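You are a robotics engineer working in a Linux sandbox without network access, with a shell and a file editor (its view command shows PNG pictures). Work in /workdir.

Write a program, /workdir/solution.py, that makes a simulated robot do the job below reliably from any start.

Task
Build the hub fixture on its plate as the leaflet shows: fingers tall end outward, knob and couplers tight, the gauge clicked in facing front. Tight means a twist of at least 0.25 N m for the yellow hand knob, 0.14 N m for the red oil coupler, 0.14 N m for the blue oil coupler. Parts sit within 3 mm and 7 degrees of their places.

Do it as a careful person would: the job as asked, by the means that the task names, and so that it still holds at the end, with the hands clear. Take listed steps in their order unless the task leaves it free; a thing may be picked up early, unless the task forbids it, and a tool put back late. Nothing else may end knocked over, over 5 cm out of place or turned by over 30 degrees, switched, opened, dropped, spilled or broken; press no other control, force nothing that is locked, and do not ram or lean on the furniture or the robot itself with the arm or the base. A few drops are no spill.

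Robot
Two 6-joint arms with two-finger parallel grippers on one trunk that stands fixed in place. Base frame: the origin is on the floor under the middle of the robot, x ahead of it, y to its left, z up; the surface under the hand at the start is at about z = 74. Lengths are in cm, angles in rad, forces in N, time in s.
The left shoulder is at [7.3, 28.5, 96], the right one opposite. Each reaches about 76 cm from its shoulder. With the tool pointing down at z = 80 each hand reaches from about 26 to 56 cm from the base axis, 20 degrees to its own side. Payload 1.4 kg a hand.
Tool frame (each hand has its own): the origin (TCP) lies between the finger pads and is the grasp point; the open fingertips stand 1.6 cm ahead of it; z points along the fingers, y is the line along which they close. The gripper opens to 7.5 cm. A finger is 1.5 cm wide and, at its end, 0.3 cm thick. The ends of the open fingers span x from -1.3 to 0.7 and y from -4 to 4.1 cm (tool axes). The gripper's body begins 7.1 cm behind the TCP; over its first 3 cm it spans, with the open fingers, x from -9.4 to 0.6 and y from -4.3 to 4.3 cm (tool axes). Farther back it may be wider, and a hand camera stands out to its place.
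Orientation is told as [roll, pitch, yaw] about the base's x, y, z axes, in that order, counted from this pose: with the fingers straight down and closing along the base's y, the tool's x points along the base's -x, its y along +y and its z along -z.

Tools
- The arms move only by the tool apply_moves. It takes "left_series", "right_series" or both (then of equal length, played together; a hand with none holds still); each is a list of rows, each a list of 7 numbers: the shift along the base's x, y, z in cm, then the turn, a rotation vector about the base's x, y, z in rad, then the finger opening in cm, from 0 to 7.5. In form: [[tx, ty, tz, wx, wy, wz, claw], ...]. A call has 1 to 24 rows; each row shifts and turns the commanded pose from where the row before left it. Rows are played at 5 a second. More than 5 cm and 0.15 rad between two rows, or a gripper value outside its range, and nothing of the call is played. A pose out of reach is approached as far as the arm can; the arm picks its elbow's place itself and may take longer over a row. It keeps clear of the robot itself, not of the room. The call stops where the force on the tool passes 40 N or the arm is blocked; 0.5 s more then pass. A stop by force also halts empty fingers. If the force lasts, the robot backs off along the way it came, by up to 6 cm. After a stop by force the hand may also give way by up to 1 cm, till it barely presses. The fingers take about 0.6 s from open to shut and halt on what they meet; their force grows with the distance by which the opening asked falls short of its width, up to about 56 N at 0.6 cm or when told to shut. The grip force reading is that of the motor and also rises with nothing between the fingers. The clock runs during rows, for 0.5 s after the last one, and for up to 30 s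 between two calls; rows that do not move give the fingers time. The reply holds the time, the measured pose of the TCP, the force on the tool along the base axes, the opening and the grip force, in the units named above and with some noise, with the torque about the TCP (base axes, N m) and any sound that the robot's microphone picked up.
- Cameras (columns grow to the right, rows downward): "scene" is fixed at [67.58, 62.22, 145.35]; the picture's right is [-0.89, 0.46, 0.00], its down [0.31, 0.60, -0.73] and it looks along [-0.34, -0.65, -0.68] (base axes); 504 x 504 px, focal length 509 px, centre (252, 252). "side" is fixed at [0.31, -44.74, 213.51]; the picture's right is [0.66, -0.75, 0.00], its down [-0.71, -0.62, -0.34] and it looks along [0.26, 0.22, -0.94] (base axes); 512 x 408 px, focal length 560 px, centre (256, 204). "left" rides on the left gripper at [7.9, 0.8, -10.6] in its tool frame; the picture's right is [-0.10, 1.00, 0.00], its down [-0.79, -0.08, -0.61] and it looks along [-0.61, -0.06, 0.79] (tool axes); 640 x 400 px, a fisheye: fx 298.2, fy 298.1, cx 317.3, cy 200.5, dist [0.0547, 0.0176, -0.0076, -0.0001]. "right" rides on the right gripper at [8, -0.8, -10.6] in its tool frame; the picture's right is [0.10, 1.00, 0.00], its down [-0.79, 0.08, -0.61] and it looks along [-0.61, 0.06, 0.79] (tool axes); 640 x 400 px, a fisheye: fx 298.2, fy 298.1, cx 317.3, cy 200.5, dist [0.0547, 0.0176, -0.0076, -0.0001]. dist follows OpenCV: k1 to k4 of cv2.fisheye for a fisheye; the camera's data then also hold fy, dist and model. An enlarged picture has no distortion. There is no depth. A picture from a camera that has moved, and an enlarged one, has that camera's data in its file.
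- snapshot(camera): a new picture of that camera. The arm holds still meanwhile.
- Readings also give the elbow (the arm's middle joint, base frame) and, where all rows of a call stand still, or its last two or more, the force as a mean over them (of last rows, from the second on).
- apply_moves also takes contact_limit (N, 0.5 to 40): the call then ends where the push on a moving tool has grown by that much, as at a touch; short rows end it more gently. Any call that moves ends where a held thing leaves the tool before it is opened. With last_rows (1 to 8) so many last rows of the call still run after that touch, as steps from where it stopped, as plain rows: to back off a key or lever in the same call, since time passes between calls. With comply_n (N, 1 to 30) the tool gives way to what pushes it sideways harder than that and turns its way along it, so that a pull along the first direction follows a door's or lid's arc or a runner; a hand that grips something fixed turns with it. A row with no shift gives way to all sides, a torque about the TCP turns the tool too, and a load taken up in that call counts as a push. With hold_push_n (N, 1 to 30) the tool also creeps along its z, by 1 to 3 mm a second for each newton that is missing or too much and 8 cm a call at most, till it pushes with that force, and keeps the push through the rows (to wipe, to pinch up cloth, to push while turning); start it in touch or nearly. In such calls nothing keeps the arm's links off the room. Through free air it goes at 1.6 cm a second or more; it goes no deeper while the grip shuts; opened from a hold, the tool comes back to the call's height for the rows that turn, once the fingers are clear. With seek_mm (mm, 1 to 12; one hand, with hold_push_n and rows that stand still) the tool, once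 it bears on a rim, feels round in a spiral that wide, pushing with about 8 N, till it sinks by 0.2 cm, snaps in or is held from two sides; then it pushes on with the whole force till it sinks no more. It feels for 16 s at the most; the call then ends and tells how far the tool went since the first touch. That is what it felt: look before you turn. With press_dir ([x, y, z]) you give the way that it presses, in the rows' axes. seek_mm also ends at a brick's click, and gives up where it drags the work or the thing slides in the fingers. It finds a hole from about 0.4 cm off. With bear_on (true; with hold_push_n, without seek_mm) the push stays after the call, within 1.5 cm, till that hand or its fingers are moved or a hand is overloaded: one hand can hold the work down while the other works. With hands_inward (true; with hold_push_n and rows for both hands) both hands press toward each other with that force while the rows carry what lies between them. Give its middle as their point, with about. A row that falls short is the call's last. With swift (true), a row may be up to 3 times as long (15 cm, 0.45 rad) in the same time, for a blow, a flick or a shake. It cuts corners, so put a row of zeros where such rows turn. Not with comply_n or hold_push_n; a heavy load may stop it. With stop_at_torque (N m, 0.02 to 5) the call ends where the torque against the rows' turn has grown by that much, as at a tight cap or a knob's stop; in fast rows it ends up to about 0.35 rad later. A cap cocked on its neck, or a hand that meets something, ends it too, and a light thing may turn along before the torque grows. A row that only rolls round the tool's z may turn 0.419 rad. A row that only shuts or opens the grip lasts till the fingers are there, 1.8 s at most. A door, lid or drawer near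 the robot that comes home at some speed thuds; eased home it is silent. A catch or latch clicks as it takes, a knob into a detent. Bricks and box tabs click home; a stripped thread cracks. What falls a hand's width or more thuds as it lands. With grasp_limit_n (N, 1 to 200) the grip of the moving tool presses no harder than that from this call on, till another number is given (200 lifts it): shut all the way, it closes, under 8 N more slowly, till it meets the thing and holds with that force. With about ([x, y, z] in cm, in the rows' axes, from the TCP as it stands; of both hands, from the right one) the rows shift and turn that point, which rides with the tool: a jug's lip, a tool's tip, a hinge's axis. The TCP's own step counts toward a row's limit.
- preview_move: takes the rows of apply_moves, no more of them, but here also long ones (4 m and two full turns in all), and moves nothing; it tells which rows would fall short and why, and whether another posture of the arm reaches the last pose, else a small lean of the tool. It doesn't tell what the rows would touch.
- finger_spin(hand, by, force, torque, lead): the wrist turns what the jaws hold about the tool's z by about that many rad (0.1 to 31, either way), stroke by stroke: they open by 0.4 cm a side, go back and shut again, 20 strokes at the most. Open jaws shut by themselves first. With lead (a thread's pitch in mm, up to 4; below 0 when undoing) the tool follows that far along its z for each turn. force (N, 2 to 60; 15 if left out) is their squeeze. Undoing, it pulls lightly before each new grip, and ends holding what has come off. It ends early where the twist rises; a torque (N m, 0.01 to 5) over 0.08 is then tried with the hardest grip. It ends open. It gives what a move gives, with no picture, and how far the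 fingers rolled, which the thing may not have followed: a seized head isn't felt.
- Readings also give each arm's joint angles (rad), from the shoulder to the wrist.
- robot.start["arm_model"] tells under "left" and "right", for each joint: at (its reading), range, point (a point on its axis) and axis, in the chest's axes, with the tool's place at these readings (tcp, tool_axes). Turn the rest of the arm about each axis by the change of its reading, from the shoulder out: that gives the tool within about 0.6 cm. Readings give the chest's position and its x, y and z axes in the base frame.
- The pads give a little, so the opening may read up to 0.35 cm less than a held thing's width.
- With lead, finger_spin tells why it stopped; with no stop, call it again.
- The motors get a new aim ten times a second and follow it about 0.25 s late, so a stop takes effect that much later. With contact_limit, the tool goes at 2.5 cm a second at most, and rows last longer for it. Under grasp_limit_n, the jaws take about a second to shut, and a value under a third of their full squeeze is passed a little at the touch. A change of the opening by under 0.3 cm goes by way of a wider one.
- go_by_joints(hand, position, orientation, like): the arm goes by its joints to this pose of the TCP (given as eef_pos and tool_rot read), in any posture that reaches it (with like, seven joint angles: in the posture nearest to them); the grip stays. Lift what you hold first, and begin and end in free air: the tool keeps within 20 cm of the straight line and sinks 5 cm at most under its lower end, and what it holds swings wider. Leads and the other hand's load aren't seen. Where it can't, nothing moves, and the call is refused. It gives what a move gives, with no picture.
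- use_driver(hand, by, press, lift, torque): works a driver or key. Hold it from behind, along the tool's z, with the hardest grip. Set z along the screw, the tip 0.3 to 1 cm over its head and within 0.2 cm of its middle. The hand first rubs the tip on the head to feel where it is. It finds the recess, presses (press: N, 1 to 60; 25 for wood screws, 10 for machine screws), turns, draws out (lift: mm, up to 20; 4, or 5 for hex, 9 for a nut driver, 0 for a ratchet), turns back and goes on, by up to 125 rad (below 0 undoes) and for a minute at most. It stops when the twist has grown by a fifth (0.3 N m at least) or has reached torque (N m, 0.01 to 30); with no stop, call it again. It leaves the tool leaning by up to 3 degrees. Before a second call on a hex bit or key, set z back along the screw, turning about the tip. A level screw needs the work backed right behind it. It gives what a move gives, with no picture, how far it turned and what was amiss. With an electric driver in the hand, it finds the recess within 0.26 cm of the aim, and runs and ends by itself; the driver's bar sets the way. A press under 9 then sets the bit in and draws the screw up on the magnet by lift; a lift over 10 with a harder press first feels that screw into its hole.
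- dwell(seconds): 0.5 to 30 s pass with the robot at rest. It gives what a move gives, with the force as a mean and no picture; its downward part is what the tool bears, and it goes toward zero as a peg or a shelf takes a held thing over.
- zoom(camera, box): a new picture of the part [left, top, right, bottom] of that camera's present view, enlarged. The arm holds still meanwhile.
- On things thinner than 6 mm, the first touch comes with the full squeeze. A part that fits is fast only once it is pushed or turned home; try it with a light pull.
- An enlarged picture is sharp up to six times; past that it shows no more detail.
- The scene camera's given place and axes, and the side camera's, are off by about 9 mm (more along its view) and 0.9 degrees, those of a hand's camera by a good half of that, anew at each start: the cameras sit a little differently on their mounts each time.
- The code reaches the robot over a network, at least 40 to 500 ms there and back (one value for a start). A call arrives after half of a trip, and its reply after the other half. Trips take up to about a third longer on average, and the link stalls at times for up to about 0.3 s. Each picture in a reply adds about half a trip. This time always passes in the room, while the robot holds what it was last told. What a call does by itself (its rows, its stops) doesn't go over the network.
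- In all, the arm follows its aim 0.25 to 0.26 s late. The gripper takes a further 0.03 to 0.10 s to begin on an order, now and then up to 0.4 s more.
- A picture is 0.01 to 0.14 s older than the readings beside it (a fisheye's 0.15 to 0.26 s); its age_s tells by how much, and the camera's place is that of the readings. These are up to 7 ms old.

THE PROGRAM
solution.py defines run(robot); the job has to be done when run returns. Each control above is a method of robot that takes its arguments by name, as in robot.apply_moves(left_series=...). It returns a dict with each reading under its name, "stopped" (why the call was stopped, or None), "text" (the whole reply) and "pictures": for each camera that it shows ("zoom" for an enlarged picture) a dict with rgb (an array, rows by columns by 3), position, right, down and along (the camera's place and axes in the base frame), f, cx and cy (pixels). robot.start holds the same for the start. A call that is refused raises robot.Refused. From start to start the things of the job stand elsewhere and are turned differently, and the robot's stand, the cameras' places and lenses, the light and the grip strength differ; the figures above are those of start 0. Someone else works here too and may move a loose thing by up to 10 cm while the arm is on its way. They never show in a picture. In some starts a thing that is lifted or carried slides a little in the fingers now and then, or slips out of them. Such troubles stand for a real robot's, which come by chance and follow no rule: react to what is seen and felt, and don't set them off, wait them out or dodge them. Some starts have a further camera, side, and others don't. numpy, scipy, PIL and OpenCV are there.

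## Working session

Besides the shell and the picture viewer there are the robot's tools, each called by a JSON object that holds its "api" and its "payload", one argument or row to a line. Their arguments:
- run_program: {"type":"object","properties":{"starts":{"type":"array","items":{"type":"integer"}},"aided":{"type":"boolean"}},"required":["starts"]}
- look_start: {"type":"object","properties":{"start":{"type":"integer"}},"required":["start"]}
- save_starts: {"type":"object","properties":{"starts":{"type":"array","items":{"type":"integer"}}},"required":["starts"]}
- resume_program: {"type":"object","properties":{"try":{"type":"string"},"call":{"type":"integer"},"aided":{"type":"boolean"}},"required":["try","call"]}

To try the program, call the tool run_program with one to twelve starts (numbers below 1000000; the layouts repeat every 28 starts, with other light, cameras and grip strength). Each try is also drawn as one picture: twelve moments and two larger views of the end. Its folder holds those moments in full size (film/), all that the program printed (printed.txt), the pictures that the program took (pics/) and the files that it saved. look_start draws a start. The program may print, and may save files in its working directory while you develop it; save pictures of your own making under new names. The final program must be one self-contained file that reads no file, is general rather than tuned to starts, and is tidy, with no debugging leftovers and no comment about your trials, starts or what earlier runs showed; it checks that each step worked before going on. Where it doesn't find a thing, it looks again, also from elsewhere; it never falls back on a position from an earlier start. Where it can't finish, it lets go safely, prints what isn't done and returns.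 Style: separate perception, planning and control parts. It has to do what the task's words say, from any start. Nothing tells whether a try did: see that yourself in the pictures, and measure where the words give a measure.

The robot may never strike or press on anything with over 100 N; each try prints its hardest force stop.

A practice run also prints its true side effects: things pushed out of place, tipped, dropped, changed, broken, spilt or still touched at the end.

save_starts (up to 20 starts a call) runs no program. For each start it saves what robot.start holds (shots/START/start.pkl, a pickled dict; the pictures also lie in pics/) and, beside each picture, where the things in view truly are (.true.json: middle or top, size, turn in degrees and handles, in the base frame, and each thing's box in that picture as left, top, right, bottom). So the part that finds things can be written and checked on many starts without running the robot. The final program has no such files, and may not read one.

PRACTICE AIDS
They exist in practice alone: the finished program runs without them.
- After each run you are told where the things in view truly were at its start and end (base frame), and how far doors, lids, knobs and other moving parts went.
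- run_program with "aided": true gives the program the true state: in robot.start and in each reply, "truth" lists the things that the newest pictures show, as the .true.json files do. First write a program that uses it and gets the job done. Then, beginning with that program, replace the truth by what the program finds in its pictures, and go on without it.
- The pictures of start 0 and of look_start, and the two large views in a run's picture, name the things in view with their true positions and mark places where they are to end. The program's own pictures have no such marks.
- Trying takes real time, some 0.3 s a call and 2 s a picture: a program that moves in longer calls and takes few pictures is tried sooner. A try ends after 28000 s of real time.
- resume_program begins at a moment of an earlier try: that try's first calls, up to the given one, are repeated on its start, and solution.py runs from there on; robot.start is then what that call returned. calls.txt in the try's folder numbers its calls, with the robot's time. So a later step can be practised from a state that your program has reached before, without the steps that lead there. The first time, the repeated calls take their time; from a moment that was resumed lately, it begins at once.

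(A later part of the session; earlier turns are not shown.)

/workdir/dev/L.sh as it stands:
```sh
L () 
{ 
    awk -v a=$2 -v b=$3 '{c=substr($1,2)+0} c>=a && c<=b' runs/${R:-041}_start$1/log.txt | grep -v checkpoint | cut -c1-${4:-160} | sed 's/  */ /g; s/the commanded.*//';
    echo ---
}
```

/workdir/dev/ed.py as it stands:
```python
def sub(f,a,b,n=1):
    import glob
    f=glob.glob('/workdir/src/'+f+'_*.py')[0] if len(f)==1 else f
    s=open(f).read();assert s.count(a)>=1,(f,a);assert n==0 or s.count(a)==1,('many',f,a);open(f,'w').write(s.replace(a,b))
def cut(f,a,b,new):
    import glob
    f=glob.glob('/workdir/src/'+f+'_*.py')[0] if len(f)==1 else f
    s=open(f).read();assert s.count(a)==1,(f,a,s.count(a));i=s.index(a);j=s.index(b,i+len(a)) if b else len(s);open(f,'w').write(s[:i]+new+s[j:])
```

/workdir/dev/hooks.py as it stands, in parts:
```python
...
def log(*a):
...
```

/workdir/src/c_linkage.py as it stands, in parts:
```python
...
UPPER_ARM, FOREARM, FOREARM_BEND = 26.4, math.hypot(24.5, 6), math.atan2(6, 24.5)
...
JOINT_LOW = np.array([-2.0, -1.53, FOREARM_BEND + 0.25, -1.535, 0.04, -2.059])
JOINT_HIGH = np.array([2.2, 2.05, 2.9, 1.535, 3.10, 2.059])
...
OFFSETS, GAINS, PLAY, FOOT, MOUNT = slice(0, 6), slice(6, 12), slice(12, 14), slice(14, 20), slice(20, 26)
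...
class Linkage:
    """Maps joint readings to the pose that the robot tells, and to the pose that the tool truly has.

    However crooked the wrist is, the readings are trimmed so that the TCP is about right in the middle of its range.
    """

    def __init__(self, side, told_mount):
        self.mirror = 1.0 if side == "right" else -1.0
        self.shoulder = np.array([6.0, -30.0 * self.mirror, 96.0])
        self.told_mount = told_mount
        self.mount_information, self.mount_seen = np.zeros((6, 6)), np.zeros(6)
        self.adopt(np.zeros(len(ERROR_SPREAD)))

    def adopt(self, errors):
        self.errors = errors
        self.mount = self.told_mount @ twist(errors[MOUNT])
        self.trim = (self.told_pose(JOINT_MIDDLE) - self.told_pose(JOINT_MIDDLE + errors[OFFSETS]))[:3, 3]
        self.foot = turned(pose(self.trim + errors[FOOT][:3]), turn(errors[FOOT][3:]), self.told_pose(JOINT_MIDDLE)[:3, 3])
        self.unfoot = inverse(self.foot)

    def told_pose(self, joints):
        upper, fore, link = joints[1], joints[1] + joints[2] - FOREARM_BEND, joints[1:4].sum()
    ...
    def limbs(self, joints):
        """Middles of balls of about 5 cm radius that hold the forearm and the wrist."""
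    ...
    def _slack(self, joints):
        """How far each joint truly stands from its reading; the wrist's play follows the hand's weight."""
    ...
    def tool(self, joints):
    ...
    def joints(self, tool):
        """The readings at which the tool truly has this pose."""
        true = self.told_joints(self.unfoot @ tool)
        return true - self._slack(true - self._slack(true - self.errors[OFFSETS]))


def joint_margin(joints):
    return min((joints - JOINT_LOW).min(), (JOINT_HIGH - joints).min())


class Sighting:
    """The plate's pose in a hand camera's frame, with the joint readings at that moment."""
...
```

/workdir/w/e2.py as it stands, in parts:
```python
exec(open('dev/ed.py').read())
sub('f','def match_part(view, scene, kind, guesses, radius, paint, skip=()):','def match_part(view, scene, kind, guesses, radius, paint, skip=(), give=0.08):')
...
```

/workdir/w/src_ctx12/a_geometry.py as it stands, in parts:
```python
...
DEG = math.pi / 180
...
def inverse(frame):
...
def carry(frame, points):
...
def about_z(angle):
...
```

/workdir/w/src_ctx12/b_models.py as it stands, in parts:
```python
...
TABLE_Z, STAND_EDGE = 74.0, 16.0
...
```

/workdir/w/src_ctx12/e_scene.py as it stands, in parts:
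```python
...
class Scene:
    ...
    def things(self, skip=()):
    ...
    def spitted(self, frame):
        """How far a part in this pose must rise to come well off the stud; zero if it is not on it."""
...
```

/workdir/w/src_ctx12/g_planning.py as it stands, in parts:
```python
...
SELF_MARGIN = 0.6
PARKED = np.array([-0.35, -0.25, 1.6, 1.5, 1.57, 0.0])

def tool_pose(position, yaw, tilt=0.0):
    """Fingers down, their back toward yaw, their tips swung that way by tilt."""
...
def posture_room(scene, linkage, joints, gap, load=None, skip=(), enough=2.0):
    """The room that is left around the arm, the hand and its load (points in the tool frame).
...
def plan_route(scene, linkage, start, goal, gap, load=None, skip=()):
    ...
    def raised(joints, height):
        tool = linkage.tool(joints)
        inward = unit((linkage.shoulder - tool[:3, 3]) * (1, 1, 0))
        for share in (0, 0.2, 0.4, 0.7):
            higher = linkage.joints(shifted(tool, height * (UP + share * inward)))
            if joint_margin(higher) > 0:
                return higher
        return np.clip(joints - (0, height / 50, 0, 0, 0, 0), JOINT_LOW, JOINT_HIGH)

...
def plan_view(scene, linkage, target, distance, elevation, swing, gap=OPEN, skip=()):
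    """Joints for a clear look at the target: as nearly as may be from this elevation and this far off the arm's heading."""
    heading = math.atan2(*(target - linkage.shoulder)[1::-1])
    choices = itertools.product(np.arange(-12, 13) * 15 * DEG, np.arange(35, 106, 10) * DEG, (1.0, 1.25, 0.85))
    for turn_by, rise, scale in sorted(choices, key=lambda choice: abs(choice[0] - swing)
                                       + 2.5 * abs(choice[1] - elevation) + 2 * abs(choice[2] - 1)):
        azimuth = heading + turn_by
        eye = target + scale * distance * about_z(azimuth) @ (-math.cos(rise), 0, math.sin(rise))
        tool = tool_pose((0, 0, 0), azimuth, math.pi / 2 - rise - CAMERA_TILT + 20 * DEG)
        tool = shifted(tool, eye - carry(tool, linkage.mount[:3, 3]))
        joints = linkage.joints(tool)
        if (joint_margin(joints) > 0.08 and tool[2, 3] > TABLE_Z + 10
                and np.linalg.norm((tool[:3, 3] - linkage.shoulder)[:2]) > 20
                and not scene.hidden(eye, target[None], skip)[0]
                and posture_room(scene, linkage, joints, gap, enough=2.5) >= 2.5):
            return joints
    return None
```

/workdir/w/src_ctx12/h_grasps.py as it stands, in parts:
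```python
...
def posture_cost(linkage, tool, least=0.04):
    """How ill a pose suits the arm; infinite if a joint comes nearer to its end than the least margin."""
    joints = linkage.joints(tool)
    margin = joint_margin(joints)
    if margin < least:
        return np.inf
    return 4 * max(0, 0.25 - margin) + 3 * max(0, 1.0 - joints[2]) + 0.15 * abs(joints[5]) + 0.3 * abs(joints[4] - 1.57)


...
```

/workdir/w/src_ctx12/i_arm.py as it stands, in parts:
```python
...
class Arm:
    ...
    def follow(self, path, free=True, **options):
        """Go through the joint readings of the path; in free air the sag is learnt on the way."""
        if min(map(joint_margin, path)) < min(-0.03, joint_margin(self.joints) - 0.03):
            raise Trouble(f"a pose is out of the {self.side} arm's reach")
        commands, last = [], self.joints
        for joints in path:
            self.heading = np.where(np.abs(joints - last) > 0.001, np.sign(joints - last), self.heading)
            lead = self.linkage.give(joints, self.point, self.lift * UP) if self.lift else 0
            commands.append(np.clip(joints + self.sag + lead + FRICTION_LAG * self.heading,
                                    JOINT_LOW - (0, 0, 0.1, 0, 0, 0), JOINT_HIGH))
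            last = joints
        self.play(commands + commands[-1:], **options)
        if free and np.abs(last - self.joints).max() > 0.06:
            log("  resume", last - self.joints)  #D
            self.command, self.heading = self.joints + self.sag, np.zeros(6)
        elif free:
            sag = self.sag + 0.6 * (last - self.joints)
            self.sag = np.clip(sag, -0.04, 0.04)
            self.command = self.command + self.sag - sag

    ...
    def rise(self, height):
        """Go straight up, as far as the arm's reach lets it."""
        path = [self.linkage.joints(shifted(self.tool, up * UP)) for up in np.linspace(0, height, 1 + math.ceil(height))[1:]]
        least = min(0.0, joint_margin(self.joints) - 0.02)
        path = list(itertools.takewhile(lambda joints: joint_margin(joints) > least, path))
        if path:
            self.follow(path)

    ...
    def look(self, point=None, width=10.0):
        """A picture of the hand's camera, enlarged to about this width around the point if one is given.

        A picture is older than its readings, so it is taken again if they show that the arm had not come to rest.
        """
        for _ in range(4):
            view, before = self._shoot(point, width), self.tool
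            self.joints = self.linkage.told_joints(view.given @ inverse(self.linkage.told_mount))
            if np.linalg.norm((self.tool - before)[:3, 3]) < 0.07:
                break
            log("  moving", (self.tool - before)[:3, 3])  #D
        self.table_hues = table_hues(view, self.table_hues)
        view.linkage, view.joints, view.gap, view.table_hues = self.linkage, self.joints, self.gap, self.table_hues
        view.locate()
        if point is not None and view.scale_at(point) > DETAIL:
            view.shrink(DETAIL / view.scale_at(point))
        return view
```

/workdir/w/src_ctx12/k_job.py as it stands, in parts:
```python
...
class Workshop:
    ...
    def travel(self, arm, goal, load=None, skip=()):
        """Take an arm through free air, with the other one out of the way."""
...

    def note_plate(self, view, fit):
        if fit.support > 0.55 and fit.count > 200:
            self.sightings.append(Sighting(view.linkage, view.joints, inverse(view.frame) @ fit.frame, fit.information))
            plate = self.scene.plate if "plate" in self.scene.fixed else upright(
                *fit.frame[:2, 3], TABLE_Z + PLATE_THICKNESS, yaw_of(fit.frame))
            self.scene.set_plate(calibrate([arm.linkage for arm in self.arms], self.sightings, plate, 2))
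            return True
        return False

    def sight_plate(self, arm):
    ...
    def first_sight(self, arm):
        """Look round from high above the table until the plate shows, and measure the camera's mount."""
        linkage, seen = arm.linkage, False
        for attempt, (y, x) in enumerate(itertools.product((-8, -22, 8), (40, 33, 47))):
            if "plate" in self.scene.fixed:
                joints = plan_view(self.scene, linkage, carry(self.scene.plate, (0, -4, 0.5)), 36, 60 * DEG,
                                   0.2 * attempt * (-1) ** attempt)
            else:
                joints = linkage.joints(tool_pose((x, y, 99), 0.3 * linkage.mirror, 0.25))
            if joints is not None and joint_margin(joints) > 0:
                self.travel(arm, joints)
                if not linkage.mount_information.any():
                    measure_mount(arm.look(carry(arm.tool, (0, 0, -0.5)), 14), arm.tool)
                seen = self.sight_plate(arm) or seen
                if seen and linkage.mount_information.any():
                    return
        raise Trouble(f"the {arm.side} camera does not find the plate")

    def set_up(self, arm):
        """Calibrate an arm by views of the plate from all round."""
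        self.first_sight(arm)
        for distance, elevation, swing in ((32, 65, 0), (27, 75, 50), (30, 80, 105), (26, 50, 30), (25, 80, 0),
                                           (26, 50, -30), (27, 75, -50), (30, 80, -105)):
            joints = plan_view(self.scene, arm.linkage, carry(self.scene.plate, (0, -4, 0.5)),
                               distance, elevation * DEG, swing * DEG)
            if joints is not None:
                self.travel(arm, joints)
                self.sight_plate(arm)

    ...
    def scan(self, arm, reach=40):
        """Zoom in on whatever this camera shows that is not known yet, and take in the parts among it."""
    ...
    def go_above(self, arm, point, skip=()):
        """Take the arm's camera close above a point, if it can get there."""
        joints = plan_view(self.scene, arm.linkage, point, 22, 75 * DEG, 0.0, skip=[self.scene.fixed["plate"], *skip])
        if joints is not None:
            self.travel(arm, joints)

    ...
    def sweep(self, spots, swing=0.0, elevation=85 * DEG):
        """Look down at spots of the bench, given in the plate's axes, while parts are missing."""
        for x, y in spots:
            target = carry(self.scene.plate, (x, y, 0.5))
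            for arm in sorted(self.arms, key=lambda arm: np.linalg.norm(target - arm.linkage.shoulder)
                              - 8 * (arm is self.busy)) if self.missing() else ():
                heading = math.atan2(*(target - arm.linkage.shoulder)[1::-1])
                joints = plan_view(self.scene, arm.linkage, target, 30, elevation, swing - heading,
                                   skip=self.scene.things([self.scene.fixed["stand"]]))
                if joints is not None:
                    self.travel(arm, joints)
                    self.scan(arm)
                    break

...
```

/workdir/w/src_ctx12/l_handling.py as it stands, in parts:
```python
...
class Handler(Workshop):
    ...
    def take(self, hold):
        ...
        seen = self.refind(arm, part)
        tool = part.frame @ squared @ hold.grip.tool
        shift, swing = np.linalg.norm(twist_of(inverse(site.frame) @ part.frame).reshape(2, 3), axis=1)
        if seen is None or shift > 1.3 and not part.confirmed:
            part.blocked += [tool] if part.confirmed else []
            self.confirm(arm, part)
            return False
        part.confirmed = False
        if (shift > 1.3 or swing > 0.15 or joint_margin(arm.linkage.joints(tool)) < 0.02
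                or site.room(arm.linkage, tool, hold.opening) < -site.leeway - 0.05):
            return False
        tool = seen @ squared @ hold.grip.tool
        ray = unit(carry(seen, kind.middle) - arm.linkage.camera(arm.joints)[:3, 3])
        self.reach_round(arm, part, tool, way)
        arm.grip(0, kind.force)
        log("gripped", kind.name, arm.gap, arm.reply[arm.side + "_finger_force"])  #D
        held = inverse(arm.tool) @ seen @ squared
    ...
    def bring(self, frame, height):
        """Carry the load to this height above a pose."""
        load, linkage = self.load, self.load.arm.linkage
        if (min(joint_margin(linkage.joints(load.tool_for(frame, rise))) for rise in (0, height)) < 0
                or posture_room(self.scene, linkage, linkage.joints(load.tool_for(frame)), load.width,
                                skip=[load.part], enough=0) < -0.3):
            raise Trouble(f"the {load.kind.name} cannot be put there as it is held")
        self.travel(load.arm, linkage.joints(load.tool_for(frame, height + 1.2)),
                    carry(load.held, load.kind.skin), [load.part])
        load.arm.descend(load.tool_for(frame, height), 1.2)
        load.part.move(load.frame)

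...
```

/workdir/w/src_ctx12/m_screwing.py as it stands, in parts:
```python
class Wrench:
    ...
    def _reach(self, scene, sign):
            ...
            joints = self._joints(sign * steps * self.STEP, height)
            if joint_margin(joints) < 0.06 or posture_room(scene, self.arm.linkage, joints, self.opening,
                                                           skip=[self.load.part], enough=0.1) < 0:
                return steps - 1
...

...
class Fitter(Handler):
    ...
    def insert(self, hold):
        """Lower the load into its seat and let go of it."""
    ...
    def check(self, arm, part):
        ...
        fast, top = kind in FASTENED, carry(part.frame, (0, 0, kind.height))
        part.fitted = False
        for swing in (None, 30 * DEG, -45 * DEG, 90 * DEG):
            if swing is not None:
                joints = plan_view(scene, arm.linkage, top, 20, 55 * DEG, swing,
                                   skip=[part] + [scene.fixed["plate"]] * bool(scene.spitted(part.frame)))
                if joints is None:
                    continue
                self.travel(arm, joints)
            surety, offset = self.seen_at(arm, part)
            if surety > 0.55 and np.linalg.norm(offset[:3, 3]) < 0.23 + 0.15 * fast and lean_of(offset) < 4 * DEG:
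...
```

```bash
cd /workdir; python - <<'E'
exec(open('dev/ed.py').read())
sub('c','''        self.unfoot = inverse(self.foot)
''','''        self.unfoot = inverse(self.foot)
        self.straightest = FOREARM_BEND + 0.42 * math.sqrt(np.linalg.norm(self.trim) if self.trim.any() else 2.4)
''')
sub('c','''    However crooked the wrist is, the readings are trimmed so that the TCP is about right in the middle of its range.
''','''    However crooked the wrist is, the readings are trimmed so that the TCP is about right in the middle of its range.
    The more they are trimmed, the less straight the elbow may be for them to be trusted.
''')
sub('c','''        return true - self._slack(true - self._slack(true - self.errors[OFFSETS]))


def joint_margin(joints):
    return min((joints - JOINT_LOW).min(), (JOINT_HIGH - joints).min())
''','''        return true - self._slack(true - self._slack(true - self.errors[OFFSETS]))

    def margin(self, joints):
        """How far the nearest joint is from its end. The trim brings the wrist's pitch nearer to it than it reads."""
        upper = about_z(self.mirror * joints[0]) @ (math.sin(joints[1]), 0, math.cos(joints[1]))
        pitch = joints[3] + self.trim @ upper / (FOREARM * max(0.25, math.sin(joints[2] - FOREARM_BEND)))
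        return min((joints - JOINT_LOW).min(), (JOINT_HIGH - joints).min(), JOINT_HIGH[3] - pitch)
''')
sub('g','PARKED = np.array([-0.35, -0.25, 1.6, 1.5, 1.57, 0.0])','PARKED = np.array([-0.35, -0.25, 1.7, 1.35, 1.57, 0.0])')
sub('g','if joint_margin(higher) > 0:','if linkage.margin(higher) > 0.03:')
sub('g','''(joint_margin(joints) > 0.08 and tool[2, 3] > TABLE_Z + 10''','''(linkage.margin(joints) > 0.08 and joints[2] > linkage.straightest and tool[2, 3] > TABLE_Z + 10''')
sub('h','''    margin = joint_margin(joints)
    if margin < least:
        return np.inf
    return 4 * max(0, 0.25 - margin) + 3 * max(0, 1.0 - joints[2]) + 0.15 * abs(joints[5]) + 0.3 * abs(joints[4] - 1.57)''',
'''    margin = linkage.margin(joints)
    if margin < least:
        return np.inf
    stretch = 3 * max(0, 1.0 - joints[2]) + 10 * max(0, linkage.straightest - joints[2])
    return 4 * max(0, 0.25 - margin) + stretch + 0.15 * abs(joints[5]) + 0.3 * abs(joints[4] - 1.57)''')
sub('i','if min(map(joint_margin, path)) < min(-0.03, joint_margin(self.joints) - 0.03):','if min(map(self.linkage.margin, path)) < min(0.0, self.linkage.margin(self.joints)) - 0.03:')
sub('i','least = min(0.0, joint_margin(self.joints) - 0.02)','least = min(0.0, self.linkage.margin(self.joints) - 0.02)')
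sub('i','lambda joints: joint_margin(joints) > least','lambda joints: self.linkage.margin(joints) > least')
sub('i','[:3, 3]) < 0.07:','[:3, 3]) < 0.13:')
sub('l','joint_margin(arm.linkage.joints(tool)) < 0.02','arm.linkage.margin(arm.linkage.joints(tool)) < 0.02')
sub('l','min(joint_margin(linkage.joints(','min(linkage.margin(linkage.joints(')
sub('m','''            if joint_margin(joints) < 0.06 or posture_room(scene, self.arm.linkage, joints, self.opening,
                                                           skip=[self.load.part], enough=0.1) < 0:''','''            if self.arm.linkage.margin(joints) < 0.06 or posture_room(scene, self.arm.linkage, joints, self.opening,
                                                                      skip=[self.load.part], enough=0.1) < 0:''')
sub('k','''    def note_plate(''','''    def visit(self, arm, joints):
        """Take an arm to a viewpoint, if there is one; gives whether it has got there."""
        if joints is None:
            return False
        try:
            self.travel(arm, joints)
        except Trouble as trouble:
            print(trouble)
            log("!!", trouble)  #D
            return False
        return True

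    def note_plate(''')
sub('k','''            if joints is not None and joint_margin(joints) > 0:
                self.travel(arm, joints)
                if not''','''            if self.visit(arm, joints):
                if not''')
sub('k','''            joints = plan_view(self.scene, arm.linkage, carry(self.scene.plate, (0, -4, 0.5)),
                               distance, elevation * DEG, swing * DEG)
            if joints is not None:
                self.travel(arm, joints)
                self.sight_plate(arm)''','''            if self.visit(arm, plan_view(self.scene, arm.linkage, carry(self.scene.plate, (0, -4, 0.5)),
                                         distance, elevation * DEG, swing * DEG)):
                self.sight_plate(arm)''')
sub('k','''        joints = plan_view(self.scene, arm.linkage, point, 22, 75 * DEG, 0.0, skip=[self.scene.fixed["plate"], *skip])
        if joints is not None:
            self.travel(arm, joints)''','''        self.visit(arm, plan_view(self.scene, arm.linkage, point, 22, 75 * DEG, 0.0, skip=[self.scene.fixed["plate"], *skip]))''')
sub('k','''                joints = plan_view(self.scene, arm.linkage, target, 30, elevation, swing - heading,
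                                   skip=self.scene.things([self.scene.fixed["stand"]]))
                if joints is not None:
                    self.travel(arm, joints)
                    self.scan(arm)''','''                if self.visit(arm, plan_view(self.scene, arm.linkage, target, 30, elevation, swing - heading,
                                             skip=self.scene.things([self.scene.fixed["stand"]]))):
                    self.scan(arm)''')
sub('m','''            if swing is not None:
                joints = plan_view(scene, arm.linkage, top, 20, 55 * DEG, swing,
                                   skip=[part] + [scene.fixed["plate"]] * bool(scene.spitted(part.frame)))
                if joints is None:
                    continue
                self.travel(arm, joints)
''','''            if swing is not None and not self.visit(arm, plan_view(scene, arm.linkage, top, 20, 55 * DEG, swing, skip=skip)):
                continue
''')
sub('m','''        part.fitted = False
        for swing''','''        part.fitted, skip = False, [part] + [scene.fixed["plate"]] * bool(scene.spitted(part.frame))
        for swing''')
E
grep -n "joint_margin" src/* dev/*.py; python - <<'E'
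import sys; sys.path.insert(0,'/workdir/dev')
from lib import *
L=Linkage('right',np.eye(4))
for P in (PARKED,[-0.35,-0.25,1.6,1.5,1.57,0]): print(L.told_pose(np.array(P))[:3,3],L.limbs(np.array(P))[-2:])
for y in (-8,-22,8):
  for x in (40,33,47): print(x,y,L.joints(tool_pose((x,y,99),0.3,0.25)),L.margin(L.joints(tool_pose((x,y,99),0.3,0.25))))
E
```

```text
dev/e13.py:18:        if min(map(joint_margin,js))<0.02: continue
dev/e6.py:32:            T=tool_pose(L.shoulder+(r*math.cos(yaw),m*r*math.sin(yaw),-2),m*yaw*0.7,tilt);q=L.joints(T);assert joint_margin(q)>0,(yaw,r,q)
dev/e6.py:51:            if joint_margin(q)<0.1 or T[2,3]<90 or carry(inverse(plate)@T,[(-9,0,-7),(11,0,-12),(0,0,0)])[:,0].max()>14: continue
dev/e6.py:69:                if joint_margin(q)<0.1 or pts[:,2].min()<(87 if np.hypot(*(pts[:,:2]-plate[:2,3]).T).min()<12 else 84.5) or carry(inverse(plate),pts)[:,0].max()>14 or any(abs(wrap(az-u))<0.9*(1-tries/500) for u in used): continue
dev/e7.py:8:            if joint_margin(q)<0: continue
dev/e7.py:11:            if joint_margin(q)<0: print('no',q);continue
dev/lib.py:31:    a=max(arms,key=lambda a:-np.abs(a.linkage.told_pose(a.linkage.told_joints(v.given@inverse(a.linkage.told_mount)))@a.linkage.told_mount-v.given).max()+0.01*joint_margin(a.linkage.told_joints(v.given@inverse(a.linkage.told_mount))))
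[ 27.583 -37.864 106.372] [[ 26.246 -37.39  123.497]
 [ 30.671 -39.006 125.172]]
[ 25.5   -37.104 108.519] [[ 24.969 -36.924 125.693]
 [ 29.467 -38.566 127.13 ]]
40 -8 [0.573 0.469 1.188 1.243 1.638 0.265] 0.29246553448331136
33 -8 [0.682 0.233 1.51  1.166 1.663 0.371] 0.36895522663996916
47 -8 [0.492 0.836 0.582 1.479 1.618 0.186] 0.056460962199273323
40 -22 [ 0.231  0.232  1.512  1.148  1.554 -0.066] 0.38704580099749997
33 -22 [ 0.288 -0.028  1.8    1.12   1.568 -0.012] 0.4154337994974131
47 -22 [ 0.193  0.528  1.101  1.264  1.544 -0.104] 0.27103352365789646
40 8 [0.839 1.047 0.24  1.638 1.698 0.526] -0.25
33 8 [0.951 0.886 0.485 1.57  1.721 0.636] -0.035316181479805975
47 8 [0.746 1.089 0.24  1.586 1.678 0.434] -0.25
```

```bash
cd /workdir; python dev/sum.py 047 | grep -A12 115 | head -30; source dev/L.sh; R=047; L 115 295 480 230
```

```text
047_start115  |95 dowR0:dsv |114 dowR0:dv |132 bodR35:ddv |155 finR8:dstdssssdv |187 finR8:dsv |207 finR0:dv |226 finR0:ds*3v |256 finR0:dv |278 finR8:dsv |301 finR24>: <309  5 : held thing left tool> |315 finR32>: |335 finR24: <347  9 : held thing left tool> |355 finR24>: |369 finR24:dstdv |395 finR42~13_>: |414 finR24: <423 is not in hand as it should > <424 while putting aside:  1 : he> |429 finR24:ds*8d <485 does not go in> |496 finR16h:ds*12 <563 does not go in> |575 finR24:ds*12 <643 does not go in> |654 finR35h:ds*12 <726 does not go in> |737 finR16hh:ds*8d <792 does not go in> |803 finR46:dssssvvvv <834 does not sit in its place> |835 finR16h:C |839 finR16h:dvvvv <864 does not sit in its place> |865 finR24:C |870 finR24: <876  6 : held thing left tool>vvvv |889 finR35hh: <895  6 : held thing left tool>vvvv |908 finR35h: <912 is not where it was> <1028 missing ['finger']> <++1125 no is to be found>
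047_start119  |86 dowR29:dsv |108 dowL32:dv |131 bodL24:ddsv |155 finR24:dsvv |177 finR24:dstdsvv |204 finR24:dvv |224 finR24:ds*4vv |262 finR10:dstdsvv |294 finR8:ds*5v |343 finR24>: |360 finR24:ds*3v |395 finR24>: |412 finL24:dvvvvvvvvvvvv |451 pinL29:dv |471 pinL16:dstdsv |494 sprL10^:dv |515 colL24:dddv |541 conL24^:dv |560 knoL24:dcTv |651 redR0:dcTv |703 bluR0:dcTv |757 gauR16:ds (snap)sv
047_start122  |91 dowR0:dv |108 dowR0:dv |127 bodR35:dsdv |152 finR16:dvv |171 finR8:dv |189 finR0:dsv |208 finR0:dsv |228 finR16:dstdsv |253 finR24>: |268 finR0:dv |289 finR24>: |306 finR24: <317  5 : held thing left tool> |324 finR24: <335  11 : held thing left tool> |343 finR38>: |360 finR24:dsv |382 finR12~112_>: |403 finR49hh~7_>: <412 fingers do not get round fin> |413 finR49hh~7_>: <421 fingers do not get round fin> |422 finR35hh~13_>: |440 finR24:ds*3vvvvvvvvv |476 pinR29: <483  6 : held thing left tool> |489 pinR29:dsv |507 pinR16:dv |524 sprL42^:dsv |547 colL42:ds*14v |639 conR8^:dv |660 knoR35:dcTv |750 redR0:dcTv |800 bluR0:dcTv |851 gauR8:d (snap)sv
047_start123  |89 dowR8:dv |107 dowR8:dsv |125 bodR35:C |129 bodL32~180_>: <138 body is not in hand as it sh> <142 while putting aside: body is> |149 bodL0>: |163 bodR24:ddv |186 finR24:dvv |206 finR24:dvv |225 finR16:dv |243 finR16:ds*3v |273 finR0:dv |296 finR16:dsv |317 finR35>: |331 finR24:dv |352 finR50>: |368 finR24:dstdsvvvvvvvvv |404 pinR32^:dsv |423 pinR16:dv |442 sprR16^:dv |459 colR24:dddsv |482 conL16>: |497 conR16^:dv |517 knoL32>: |533 knoR16:dcTv |624 redR0:dscTv |677 bluR8:dscTv |729 gauR24:ds (snap)sv
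047_start126  |92 dowR8:dv |109 dowL0:dsv |128 bodL29:dsdsv |156 finR24:dsv |175 finR24:ds*3dvv |207 finR8:dv |225 finR16:ds*3v |255 finR10:dv |273 finR0:dv |293 finR0>: |310 finR24:dsv |332 finR29>: |346 finL24:dvvvvvvvvvvv |384 pinL29:dsv |407 pinL24:dv |428 sprR16^:dstdsv |451 colL38:dddv |478 conL29^:dsv |499 knoL29:dcTv |624 redR0:dscTv |677 bluR0:dscTv |730 gauR16:d (snap)sv
047_start127 
047_start131  |99 dowR35:dsv |121 dowL32:dv |143 bodL42:dsdsv |170 finR40hh^~12: <180 is not in hand as it should > <181 while putting aside:  1 : he> |186 finR40hh^~12:dsv |207 finR40hh^~15:dsssvv |234 finR38h^~15:dssvvvv <265 does not sit in its place> |266 finR38hh^~15:dsv |291 finR50>: |312 finL29^~9:dv |335 finR35^~6: |339 finR0>: |356 finR28^~3:dv |377 finR42>: |395 finL29:dv |420 finR8>: |438 finR24:dsv |460 finR55>: |476 finR29: <486 is not in hand as it should > <487 while putting aside:  1 : he> |493 finR29:ds*3dvvvvvvvvv |538 pinL46:dv |562 pinL35:dsv |583 sprL55hhhh: <588 fingers do not get round spr> |589 sprL55hhhh:dv |611 colR35:ds*3v |640 conR35^: (thud) <651  12 : held thing left tool>vvvv |666 conL42^:dv |691 knoL42:dcTv |916 redR16:dcTv |969 bluR29:dcTv |1025 gauR38:ds (snap)sv
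047_start133  |85 sprL42>: |105 dowL38^:dv |125 dowR55>: |141 dowL24:dv |159 bodL35:dsdsv |184 finL35hh: <193 a pose is out of left arm's > |204 finL35h:dvv |227 finR24>: |243 finL31^~12:dsssv |266 finR0>: |282 finL35h:dsv |305 finR16>: |321 finL12^~6:dv |339 finR8>: |354 finL31^~12:dsvv |378 finR32>: |396 finL24:dv |418 finR29>: |435 finR35: |439 finR35h:dsv |459 finR42hh: |463 finR29>: |478 finL24:dvvvvvvvvv |509 pinL42:ds*4v |546 pinL24:dsv |565 sprL32^:dv |583 colL32:dddsv |607 conL32^:dv |625 knoL35:dcTv |750 redR24:dcTv |801 bluR35:dcTv |868 gauR46:ds (snap)sv
047_start136  |88 dowR24:dv |109 dowR38:dsv |127 bodL42:dsdsv |154 finR32h:dvv |174 finR32h:dvv |195 finR25^~6:dv |212 finR32h:dstdsvv |241 finR10h:dsv |263 finR35>: |280 finL24:dstdsv |304 finR8>: |320 finR24:dstdsv |347 finR50>: |367 finL29:dvvvvvvvvvv |403 pinR24>: |419 pinL42:dsv |442 pinR38:dsv |466 sprL35^: <472 spring is not where it was> |476 sprL35^:dv |499 colR29:dddv |524 conR29^:dv |543 knoL38:dcTv |668 redR0:dscTv |720 bluR16:dcTv |772 gauR24:ds (snap)sv
047_start139  |98 dowR16:dv |117 dowR24:dv |137 bodL42:ddv |162 finR32h:ds*3vv |196 finR32h:dvv |221 finR32h:dvv |244 finR32h: <252 is not in hand as it should > <253 while putting aside:  1 : he> |260 finR0>: |276 finL35:dstdv |301 finR38>: <306 fingers do not get round fin> |307 finR35>: |323 finR10:dsv |344 finR42>: |361 finL24:dsv |383 finR0hh>: |400 finR24:dv |422 finR54~26_>: |439 finR0>: |456 finL29:dsvvvvvvvvvv |493 pinL42:dsv |514 pinL29:dsv |533 sprR35^:dsv |557 colL35:dddsv |584 conR29^:dv |606 knoL38:dcTv |732 redR0:dcTv |784 bluR8:dcTv |839 gauR24:d (snap)sv
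[295] stir 1.80 0.30 [ 0.003 -0.029 0.249] [-0.131 -0.613 -0.286] [0.1, 0.6, 1.4]
[296] after [ 0.065 -0.073 -0.038 -0. -0.004 0.002] [-0.2, 0.0, 5.3]
[300] moving [-0.103 -0.069 -0.037]
[301] base 0.70 640 [-0.173 0.027 -0.081 -0.001 -0.001 0.007]
[301] seated finger 0.98 63 [-0.001 0. -0.012 -0.007 0.005 -0.001] 1.00
[301] == plan finger 1.81 right 2.98 tilt 24.00 0 up 0.00 roll 0.00 relay [ 57.8 -42.847 74. ] 0.04
[304] refind finger 0.8685391 [ 0.274 0.087 -0.121] -0.00
[306] at grasp [ 0.246 -0.011 0.291] [ 0.014 -0.103 0.18 ]
[307] at grasp [ 0.114 0.021 -0.067] [ 0.158 -0.208 -0.151]
[308] gripped finger 1.15 59.80
[309] stopped: apply_moves stopped in row 5 (right hand): the held thing left the tool; 
[309] !! stopped in row 5 (right hand): the held thing left the tool; 
[315] missing []
[315] == plan finger 2.14 right 2.98 tilt 32.00 0 up 0.00 roll 0.00 relay [ 62.831 -29.735 74. ] 0.04
[317] moving [ 0.048 -0.057 0.055]
[318] other 0.7789709 0.79512084 0.06
[318] refind finger 0.7789709 [ 0.223 -0.281 -0.164] -0.00
[320] at grasp [0.241 0.122 0.12 ] [-0.271 -0.18 -0.155]
[321] at grasp [-0.039 -0.041 -0.355] [0.112 0.052 0.028]
[322] at grasp [-0.198 0.129 -0.328] [-0.219 0.519 0.133]
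[323] at grasp [ 0.053 -0.024 -0.063] [0.338 0.047 0.153]
[324] gripped finger 1.12 60.30
[326] held 0.92 91 91 [-0.042 0.009 0.354] [-0.013 0.844 0.112] 1.12
[326] new leave 0.65 False
[330] moving [-0.053 0.089 0.023]
[331] held 0.97 91 92 [-0.018 -0.046 0.006] [-0.022 0.997 -0.043] 1.12
[332] set down [ 0.054 -0.027 0.07 ] [-0.2, -0.7, 3.4]
[335] == plan finger 1.13 right 2.98 tilt 24.00 0 up 0.00 roll 0.00 direct [ 43.095 -45.721 74. ] 0.00
[338] moving [-0.032 -0.135 0.014]
[339] refind finger 0.85792285 [-0.184 -0.482 -0.02 ] -0.01
[341] at grasp [-0.043 -0.029 -0.218] [0.073 0.216 0.039]
[342] at grasp [-0.149 0.059 -0.137] [0.056 0.522 0.138]
[343] gripped finger 1.13 60.10
[345] moving [ 0.008 -0.147 0.003]
[346] held 0.89 82 81 [-0.039 -0.054 0.067] [ 0.054 -1.856 0.076] 1.13
[347] stopped: apply_moves stopped in row 9 (right hand): the held thing left the tool; 
[347] !! stopped in row 9 (right hand): the held thing left the tool; 
[355] missing []
[355] == plan finger 1.82 right 2.98 tilt 24.00 0 up 0.00 roll 0.00 relay [ 57.633 -42.851 74. ] 0.03
[357] refind finger 0.83956414 [ 0.051 0.044 -0.093] 0.01
[359] at grasp [0.099 0.128 0.167] [-0.094 0.087 0.603]
[360] gripped finger 1.10 59.60
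[362] held 0.88 95 95 [ 0.099 -0.029 0.011] [ 0.035 -0.659 -0.452] 1.10
[365] held 0.96 97 97 [0.061 0.032 0.057] [-0.058 -0.209 -0.183] 1.10
[366] set down [ 0.098 -0.01 -0.045] [-0.4, -0.6, 3.6]
[369] == plan finger 1.11 right 2.98 tilt 24.00 0 up 0.00 roll 0.00 direct [ 41.147 -49.707 74. ] 0.00
[372] moving [-0.031 -0.141 0.017]
[373] refind finger 0.7821227 [-0.218 -0.554 -0.018] 0.02
[375] at grasp [ 0.177 -0.046 0.274] [-0.053 -0.172 0.017]
[376] at grasp [ 0.197 -0.037 0.145] [-0.053 -0.171 0.017]
[377] gripped finger 1.13 59.80
[379] moving [-0.038 -0.129 0.017]
[380] held 0.89 84 84 [-0.051 -0.025 0.025] [ 0.023 -2.143 -0.123] 1.13
[384] held 0.89 83 84 [ 0.009 0.003 -0.047] [ 0.166 0.109 -0.294] 1.13
[384] base 0.58 1010 [-0.089 0.183 -0.137 -0. -0.006 0.005]
[386] dab 1.00 hover [-0.107 -0.074 1.194] end [-0.18 -0.068 0.835] bias [0. 0.] [-0.015 0.002 -0.025] [-2.3, -0.2, 5.8]
[387] stir 1.80 0.30 [-0.293 -0.106 0.83 ] [-0.33 -0.06 -0.233] [-1.2, -0.1, 7.5]
[388] base again 0.51 0.56
[388] base 0.56 823 [-0.052 0.001 -0.181 0.003 -0.001 0.017]
[388] touch 0.97 61 off [-0.555 -0.22 ] [ 0.411 -0.021 -0.892] read [-0.317 -0.096 0.825] held moves [-0.206 -0.301 0.139] seat moves [ 0.033 -0.178 -0.044]
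[390] dab 1.00 hover [-0.112 0.014 1.186] end [-0.06 -0.007 0.179] bias [0.09 0.034] [ 0.065 -0.26 0.033] [-0.5, -0.1, 0.0]
[391] after [ 0.026 -0.061 0.103 -0.002 -0.003 -0. ] [-2.0, 0.5, 7.5]
[395] base 0.60 1084 [-0.05 0.198 -0.062 -0.001 -0.004 0.009]
[395] seated finger 0.98 91 [ 0.003 0.021 0.145 -0.004 0.015 -0. ] 1.00
[395] == plan finger 2.04 right 2.98 tilt 42.11 0.00 up 0.00 roll 12.90 relay [ 43.824 -41.7 75.55 ] 90.01
[397] moving [ 0.018 -0.105 0.043]
[398] refind finger 0.8864635 [-0.154 -0.239 -0.039] -0.00
[400] at grasp [ 0.013 0.004 -0.206] [-0.337 0.35 0.144]
[401] at grasp [-0.121 -0.155 -0.236] [-0.185 0.137 -0.017]
[402] at grasp [-0.101 0.052 0.032] [-0.125 0.11 0.123]
[403] gripped finger 1.11 60.40
[405] moving [ 0.001 -0.092 0.065]
[406] held 0.98 63 63 [-0.069 0.27 0.124] [-0.006 -0.259 -0.117] 1.11
[409] moving [ 0.027 -0.068 -0.009]
[410] held 0.98 64 65 [0.002 0.012 0.095] [ 0.059 0.852 -0.039] 1.11
[411] set down [ 0.461 -0.059 0.04 ] [-1.1, 0.8, 1.2]
[414] == plan finger 1.10 right 2.98 tilt 24.00 0 up 0.00 roll 0.00 direct [ 43.761 -45.823 74. ] 0.00
[416] moving [-0.027 -0.131 0.026]
[417] other 0.7715018 0.67488265 89.99
[417] refind finger 0.7715018 [-0.03 -0.828 -0.093] 0.03
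[419] at grasp [ 0.056 0.055 -0.078] [0.091 0.029 0.015]
[420] gripped finger 1.14 60.00
[422] moving [-0.001 -0.112 0.026]
[423] held 0.00 76 76 [0. 0. 0.] [0. 0. 0.] 0.00
[423] !! the finger is not in the hand as it should be
[424] stopped: apply_moves stopped in row 1 (right hand): the held thing left the tool; 
[424] !! while putting aside: stopped in row 1 (right hand): the held thing left the tool; 
[429] missing []
[429] == plan finger 1.06 right 2.98 tilt 24.00 0 up 0.00 roll 0.00 direct [ 45.238 -43.191 74. ] 0.01
[431] moving [-0.078 -0.005 0.009]
[432] other 0.695423 0.7315809 90.01
[432] refind finger 0.695423 [0.094 0.24 0.032] -0.08
[434] at grasp [ 0.07 0.114 -0.056] [-0.009 -0.014 -0.194]
[435] gripped finger 1.14 60.30
[437] moving [-0.078 0.003 0.006]
[438] held 0.80 90 90 [ 0.017 -0.01 -0.057] [-0.026 -0.557 0.1 ] 1.14
[442] held 0.86 87 87 [-0.191 -0.031 0.283] [0.048 0.176 0.086] 1.14
[442] base again 0.54 0.51
[442] base 0.54 1136 [ 0.052 0.015 -0.076 0. 0.001 0.004]
[444] dab 1.00 hover [-0.009 -0.065 1.315] end [ 0.046 -0.05 1.106] bias [0. 0.] [-0.095 0.117 0.083] [-2.1, -1.1, 9.5]
[445] stir 1.80 0.30 [ 0.027 -0.136 1.117] [-0.187 0.168 -0.269] [-2.3, -0.2, 6.3]
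[446] base 0.65 964 [ 0.077 -0.133 -0.109 -0.003 0.007 0.003]
[446] touch 0.72 54 off [ 0.307 -0.015] [ 0.046 0.525 -0.215] read [ 0.053 -0.141 1.151] held moves [ 0.273 -0.025 -0.175] seat moves [ 0.019 -0.151 -0.033]
[448] dab 1.00 hover [ 0.084 -0.103 1.216] end [ 0.124 -0.056 1.017] bias [-0.023 0.025] [-0.001 0.393 0.05 ] [-1.8, -1.0, 7.7]
[449] stir 1.80 0.40 [ 0.21 -0.085 0.999] [-0.204 0.51 -0.078] [-2.1, 0.5, 6.3]
[450] base 0.62 967 [ 0.089 -0.143 -0.129 -0.003 0.007 0.005]
[450] touch 0.76 50 off [ 0.287 -0.049] [-0.207 0.555 -0.161] read [ 0.253 -0.096 1.024] held moves [ 0.046 0.037 -0.035] seat moves [ 0.011 -0.01 -0.02 ]
[452] dab 1.00 hover [-0.169 -0.005 1.218] end [0.053 0.091 0.999] bias [-0.085 0.053] [0.17 0.367 0.316] [-1.4, -1.5, 4.1]
[453] stir 1.80 0.50 [ 0.101 -0.125 0.984] [-0.2 0.083 -0.028] [-0.3, 0.2, 8.4]
[454] base 0.63 944 [ 0.09 -0.158 -0.119 -0.003 0.007 0.004]
[454] touch 0.74 50 off [ 0.125 -0.101] [-0.26 0.105 0.058] read [ 0.143 -0.117 1.009] held moves [-0.017 0.001 0.011] seat moves [ 0.001 -0.015 0.01 ]
[456] dab 1.00 hover [ 0.048 -0.03 1.191] end [-0.012 -0.048 0.991] bias [-0.112 0.008] [0.024 0.29 0.108] [-3.0, -1.6, 5.8]
[457] stir 1.80 0.60 [0.28 0.031 0.983] [-0.184 0.294 -0.021] [-0.9, 1.3, 7.3]
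[458] base 0.56 964 [ 0.1 -0.167 -0.118 0.001 0.005 0.002]
[458] touch 0.82 50 off [0.388 0.026] [0.055 0.298 0.246] read [0.334 0.033 1.02 ] held moves [ 0.067 -0.012 -0.016] seat moves [ 0.012 -0.005 0.002]
[462] held 0.82 87 87 [-0.01 -0. 0.009] [0.043 0.006 0.096] 1.14
[462] base again 0.53 0.55
[462] base 0.53 1121 [-0.009 -0.002 -0.094 -0. -0.003 0.005]
[464] dab 1.00 hover [-0.086 -0.036 1.229] end [-0.083 0.008 1.16 ] bias [0. 0.] [ 0.138 -0.071 -0.079] [-2.5, -1.5, 8.8]
[465] stir 1.80 0.30 [ 0.013 -0.061 1.142] [-0.217 0.103 -0.36 ] [-0.9, -1.0, 5.6]
[466] base 0.63 968 [ 0.048 -0.111 -0.096 -0.003 0.007 0.004]
[466] touch 0.87 54 off [0.239 0.043] [-0.481 0.708 -0.278] read [ 0.028 -0.092 1.185] held moves [ 0.258 0.023 -0.173] seat moves [ 0.047 -0.112 -0.002]
[468] dab 1.00 hover [0.127 0.073 1.258] end [0.18 0.125 0.996] bias [ 0.042 -0.004] [ 0.178 0.38 -0.098] [-0.8, -1.4, 7.9]
[469] stir 1.80 0.40 [ 0.208 -0.084 0.979] [-0.076 0.376 -0.432] [-1.3, 0.1, 7.4]
[470] base 0.61 962 [ 0.055 -0.075 -0.118 -0.004 0.008 0.004]
[470] touch 0.81 52 off [ 0.274 -0.121] [-0.022 0.435 -0.425] read [ 0.243 -0.078 1.018] held moves [ 0.038 -0.007 -0.034] seat moves [ 0.006 0.036 -0.021]
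[472] dab 1.00 hover [-0.197 -0.059 1.333] end [-0.198 -0.053 0.955] bias [-0.048 -0.067] [ 0.142 -0.232 -0.017] [-1.9, -1.8, 7.1]
[473] stir 1.80 0.50 [ 0.232 -0.005 0.945] [ 0.057 0.565 -0.531] [-2.5, -0.5, 5.9]
[474] base 0.64 966 [ 0.063 -0.118 -0.11 -0.002 0.008 0.003]
[474] touch 0.78 63 off [-0.196 -0.01 ] [ 0.368 0.733 -0.43 ] read [ 0.248 -0.01 0.988] held moves [-0.436 -0.041 0.023] seat moves [ 0.008 -0.041 0.008]
[476] dab 1.00 hover [-0.061 -0.119 1.31 ] end [-0.063 -0.07 1.002] bias [ 0.051 -0.04 ] [ 0.237 -0.223 -0.175] [-2.7, -0.5, 7.4]
[477] stir 1.80 0.60 [-0.115 -0.254 0.971] [ 0.295 -0.114 -0.371] [-3.8, -0.9, 8.7]
[478] base 0.57 970 [ 0.071 -0.08 -0.162 0.001 0.007 0.004]
[478] touch 0.77 62 off [-0.005 -0.273] [ 0.3 -0.013 -0.469] read [-0.088 -0.253 1.001] held moves [ 0.091 0.02 -0.039] seat moves [ 0.007 0.04 -0.052]
---
```

```bash
cd /workdir && ls && wc -l src/*.py && cat dev/mk.sh && ls runs | tail -15
```

```text
__pycache__
dev
pics
runs
shots
solution.py
src
start0
w
   252 src/a_geometry.py
   253 src/b_models.py
   148 src/c_linkage.py
   246 src/d_edges.py
   131 src/e_scene.py
   276 src/f_finding.py
    80 src/g_planning.py
   292 src/h_grasps.py
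   165 src/i_arm.py
   165 src/k_job.py
   231 src/l_handling.py
   293 src/m_screwing.py
   105 src/n_run.py
  2637 total
#!/bin/bash
cd /workdir; cat src/*.py "$@" > solution.py; python -m py_compile solution.py && wc -l solution.py
047_start119
047_start122
047_start123
047_start126
047_start127
047_start131
047_start133
047_start136
047_start139
048_start127
049_start127
050_start127
051_start127
052_start127
053_start127
```

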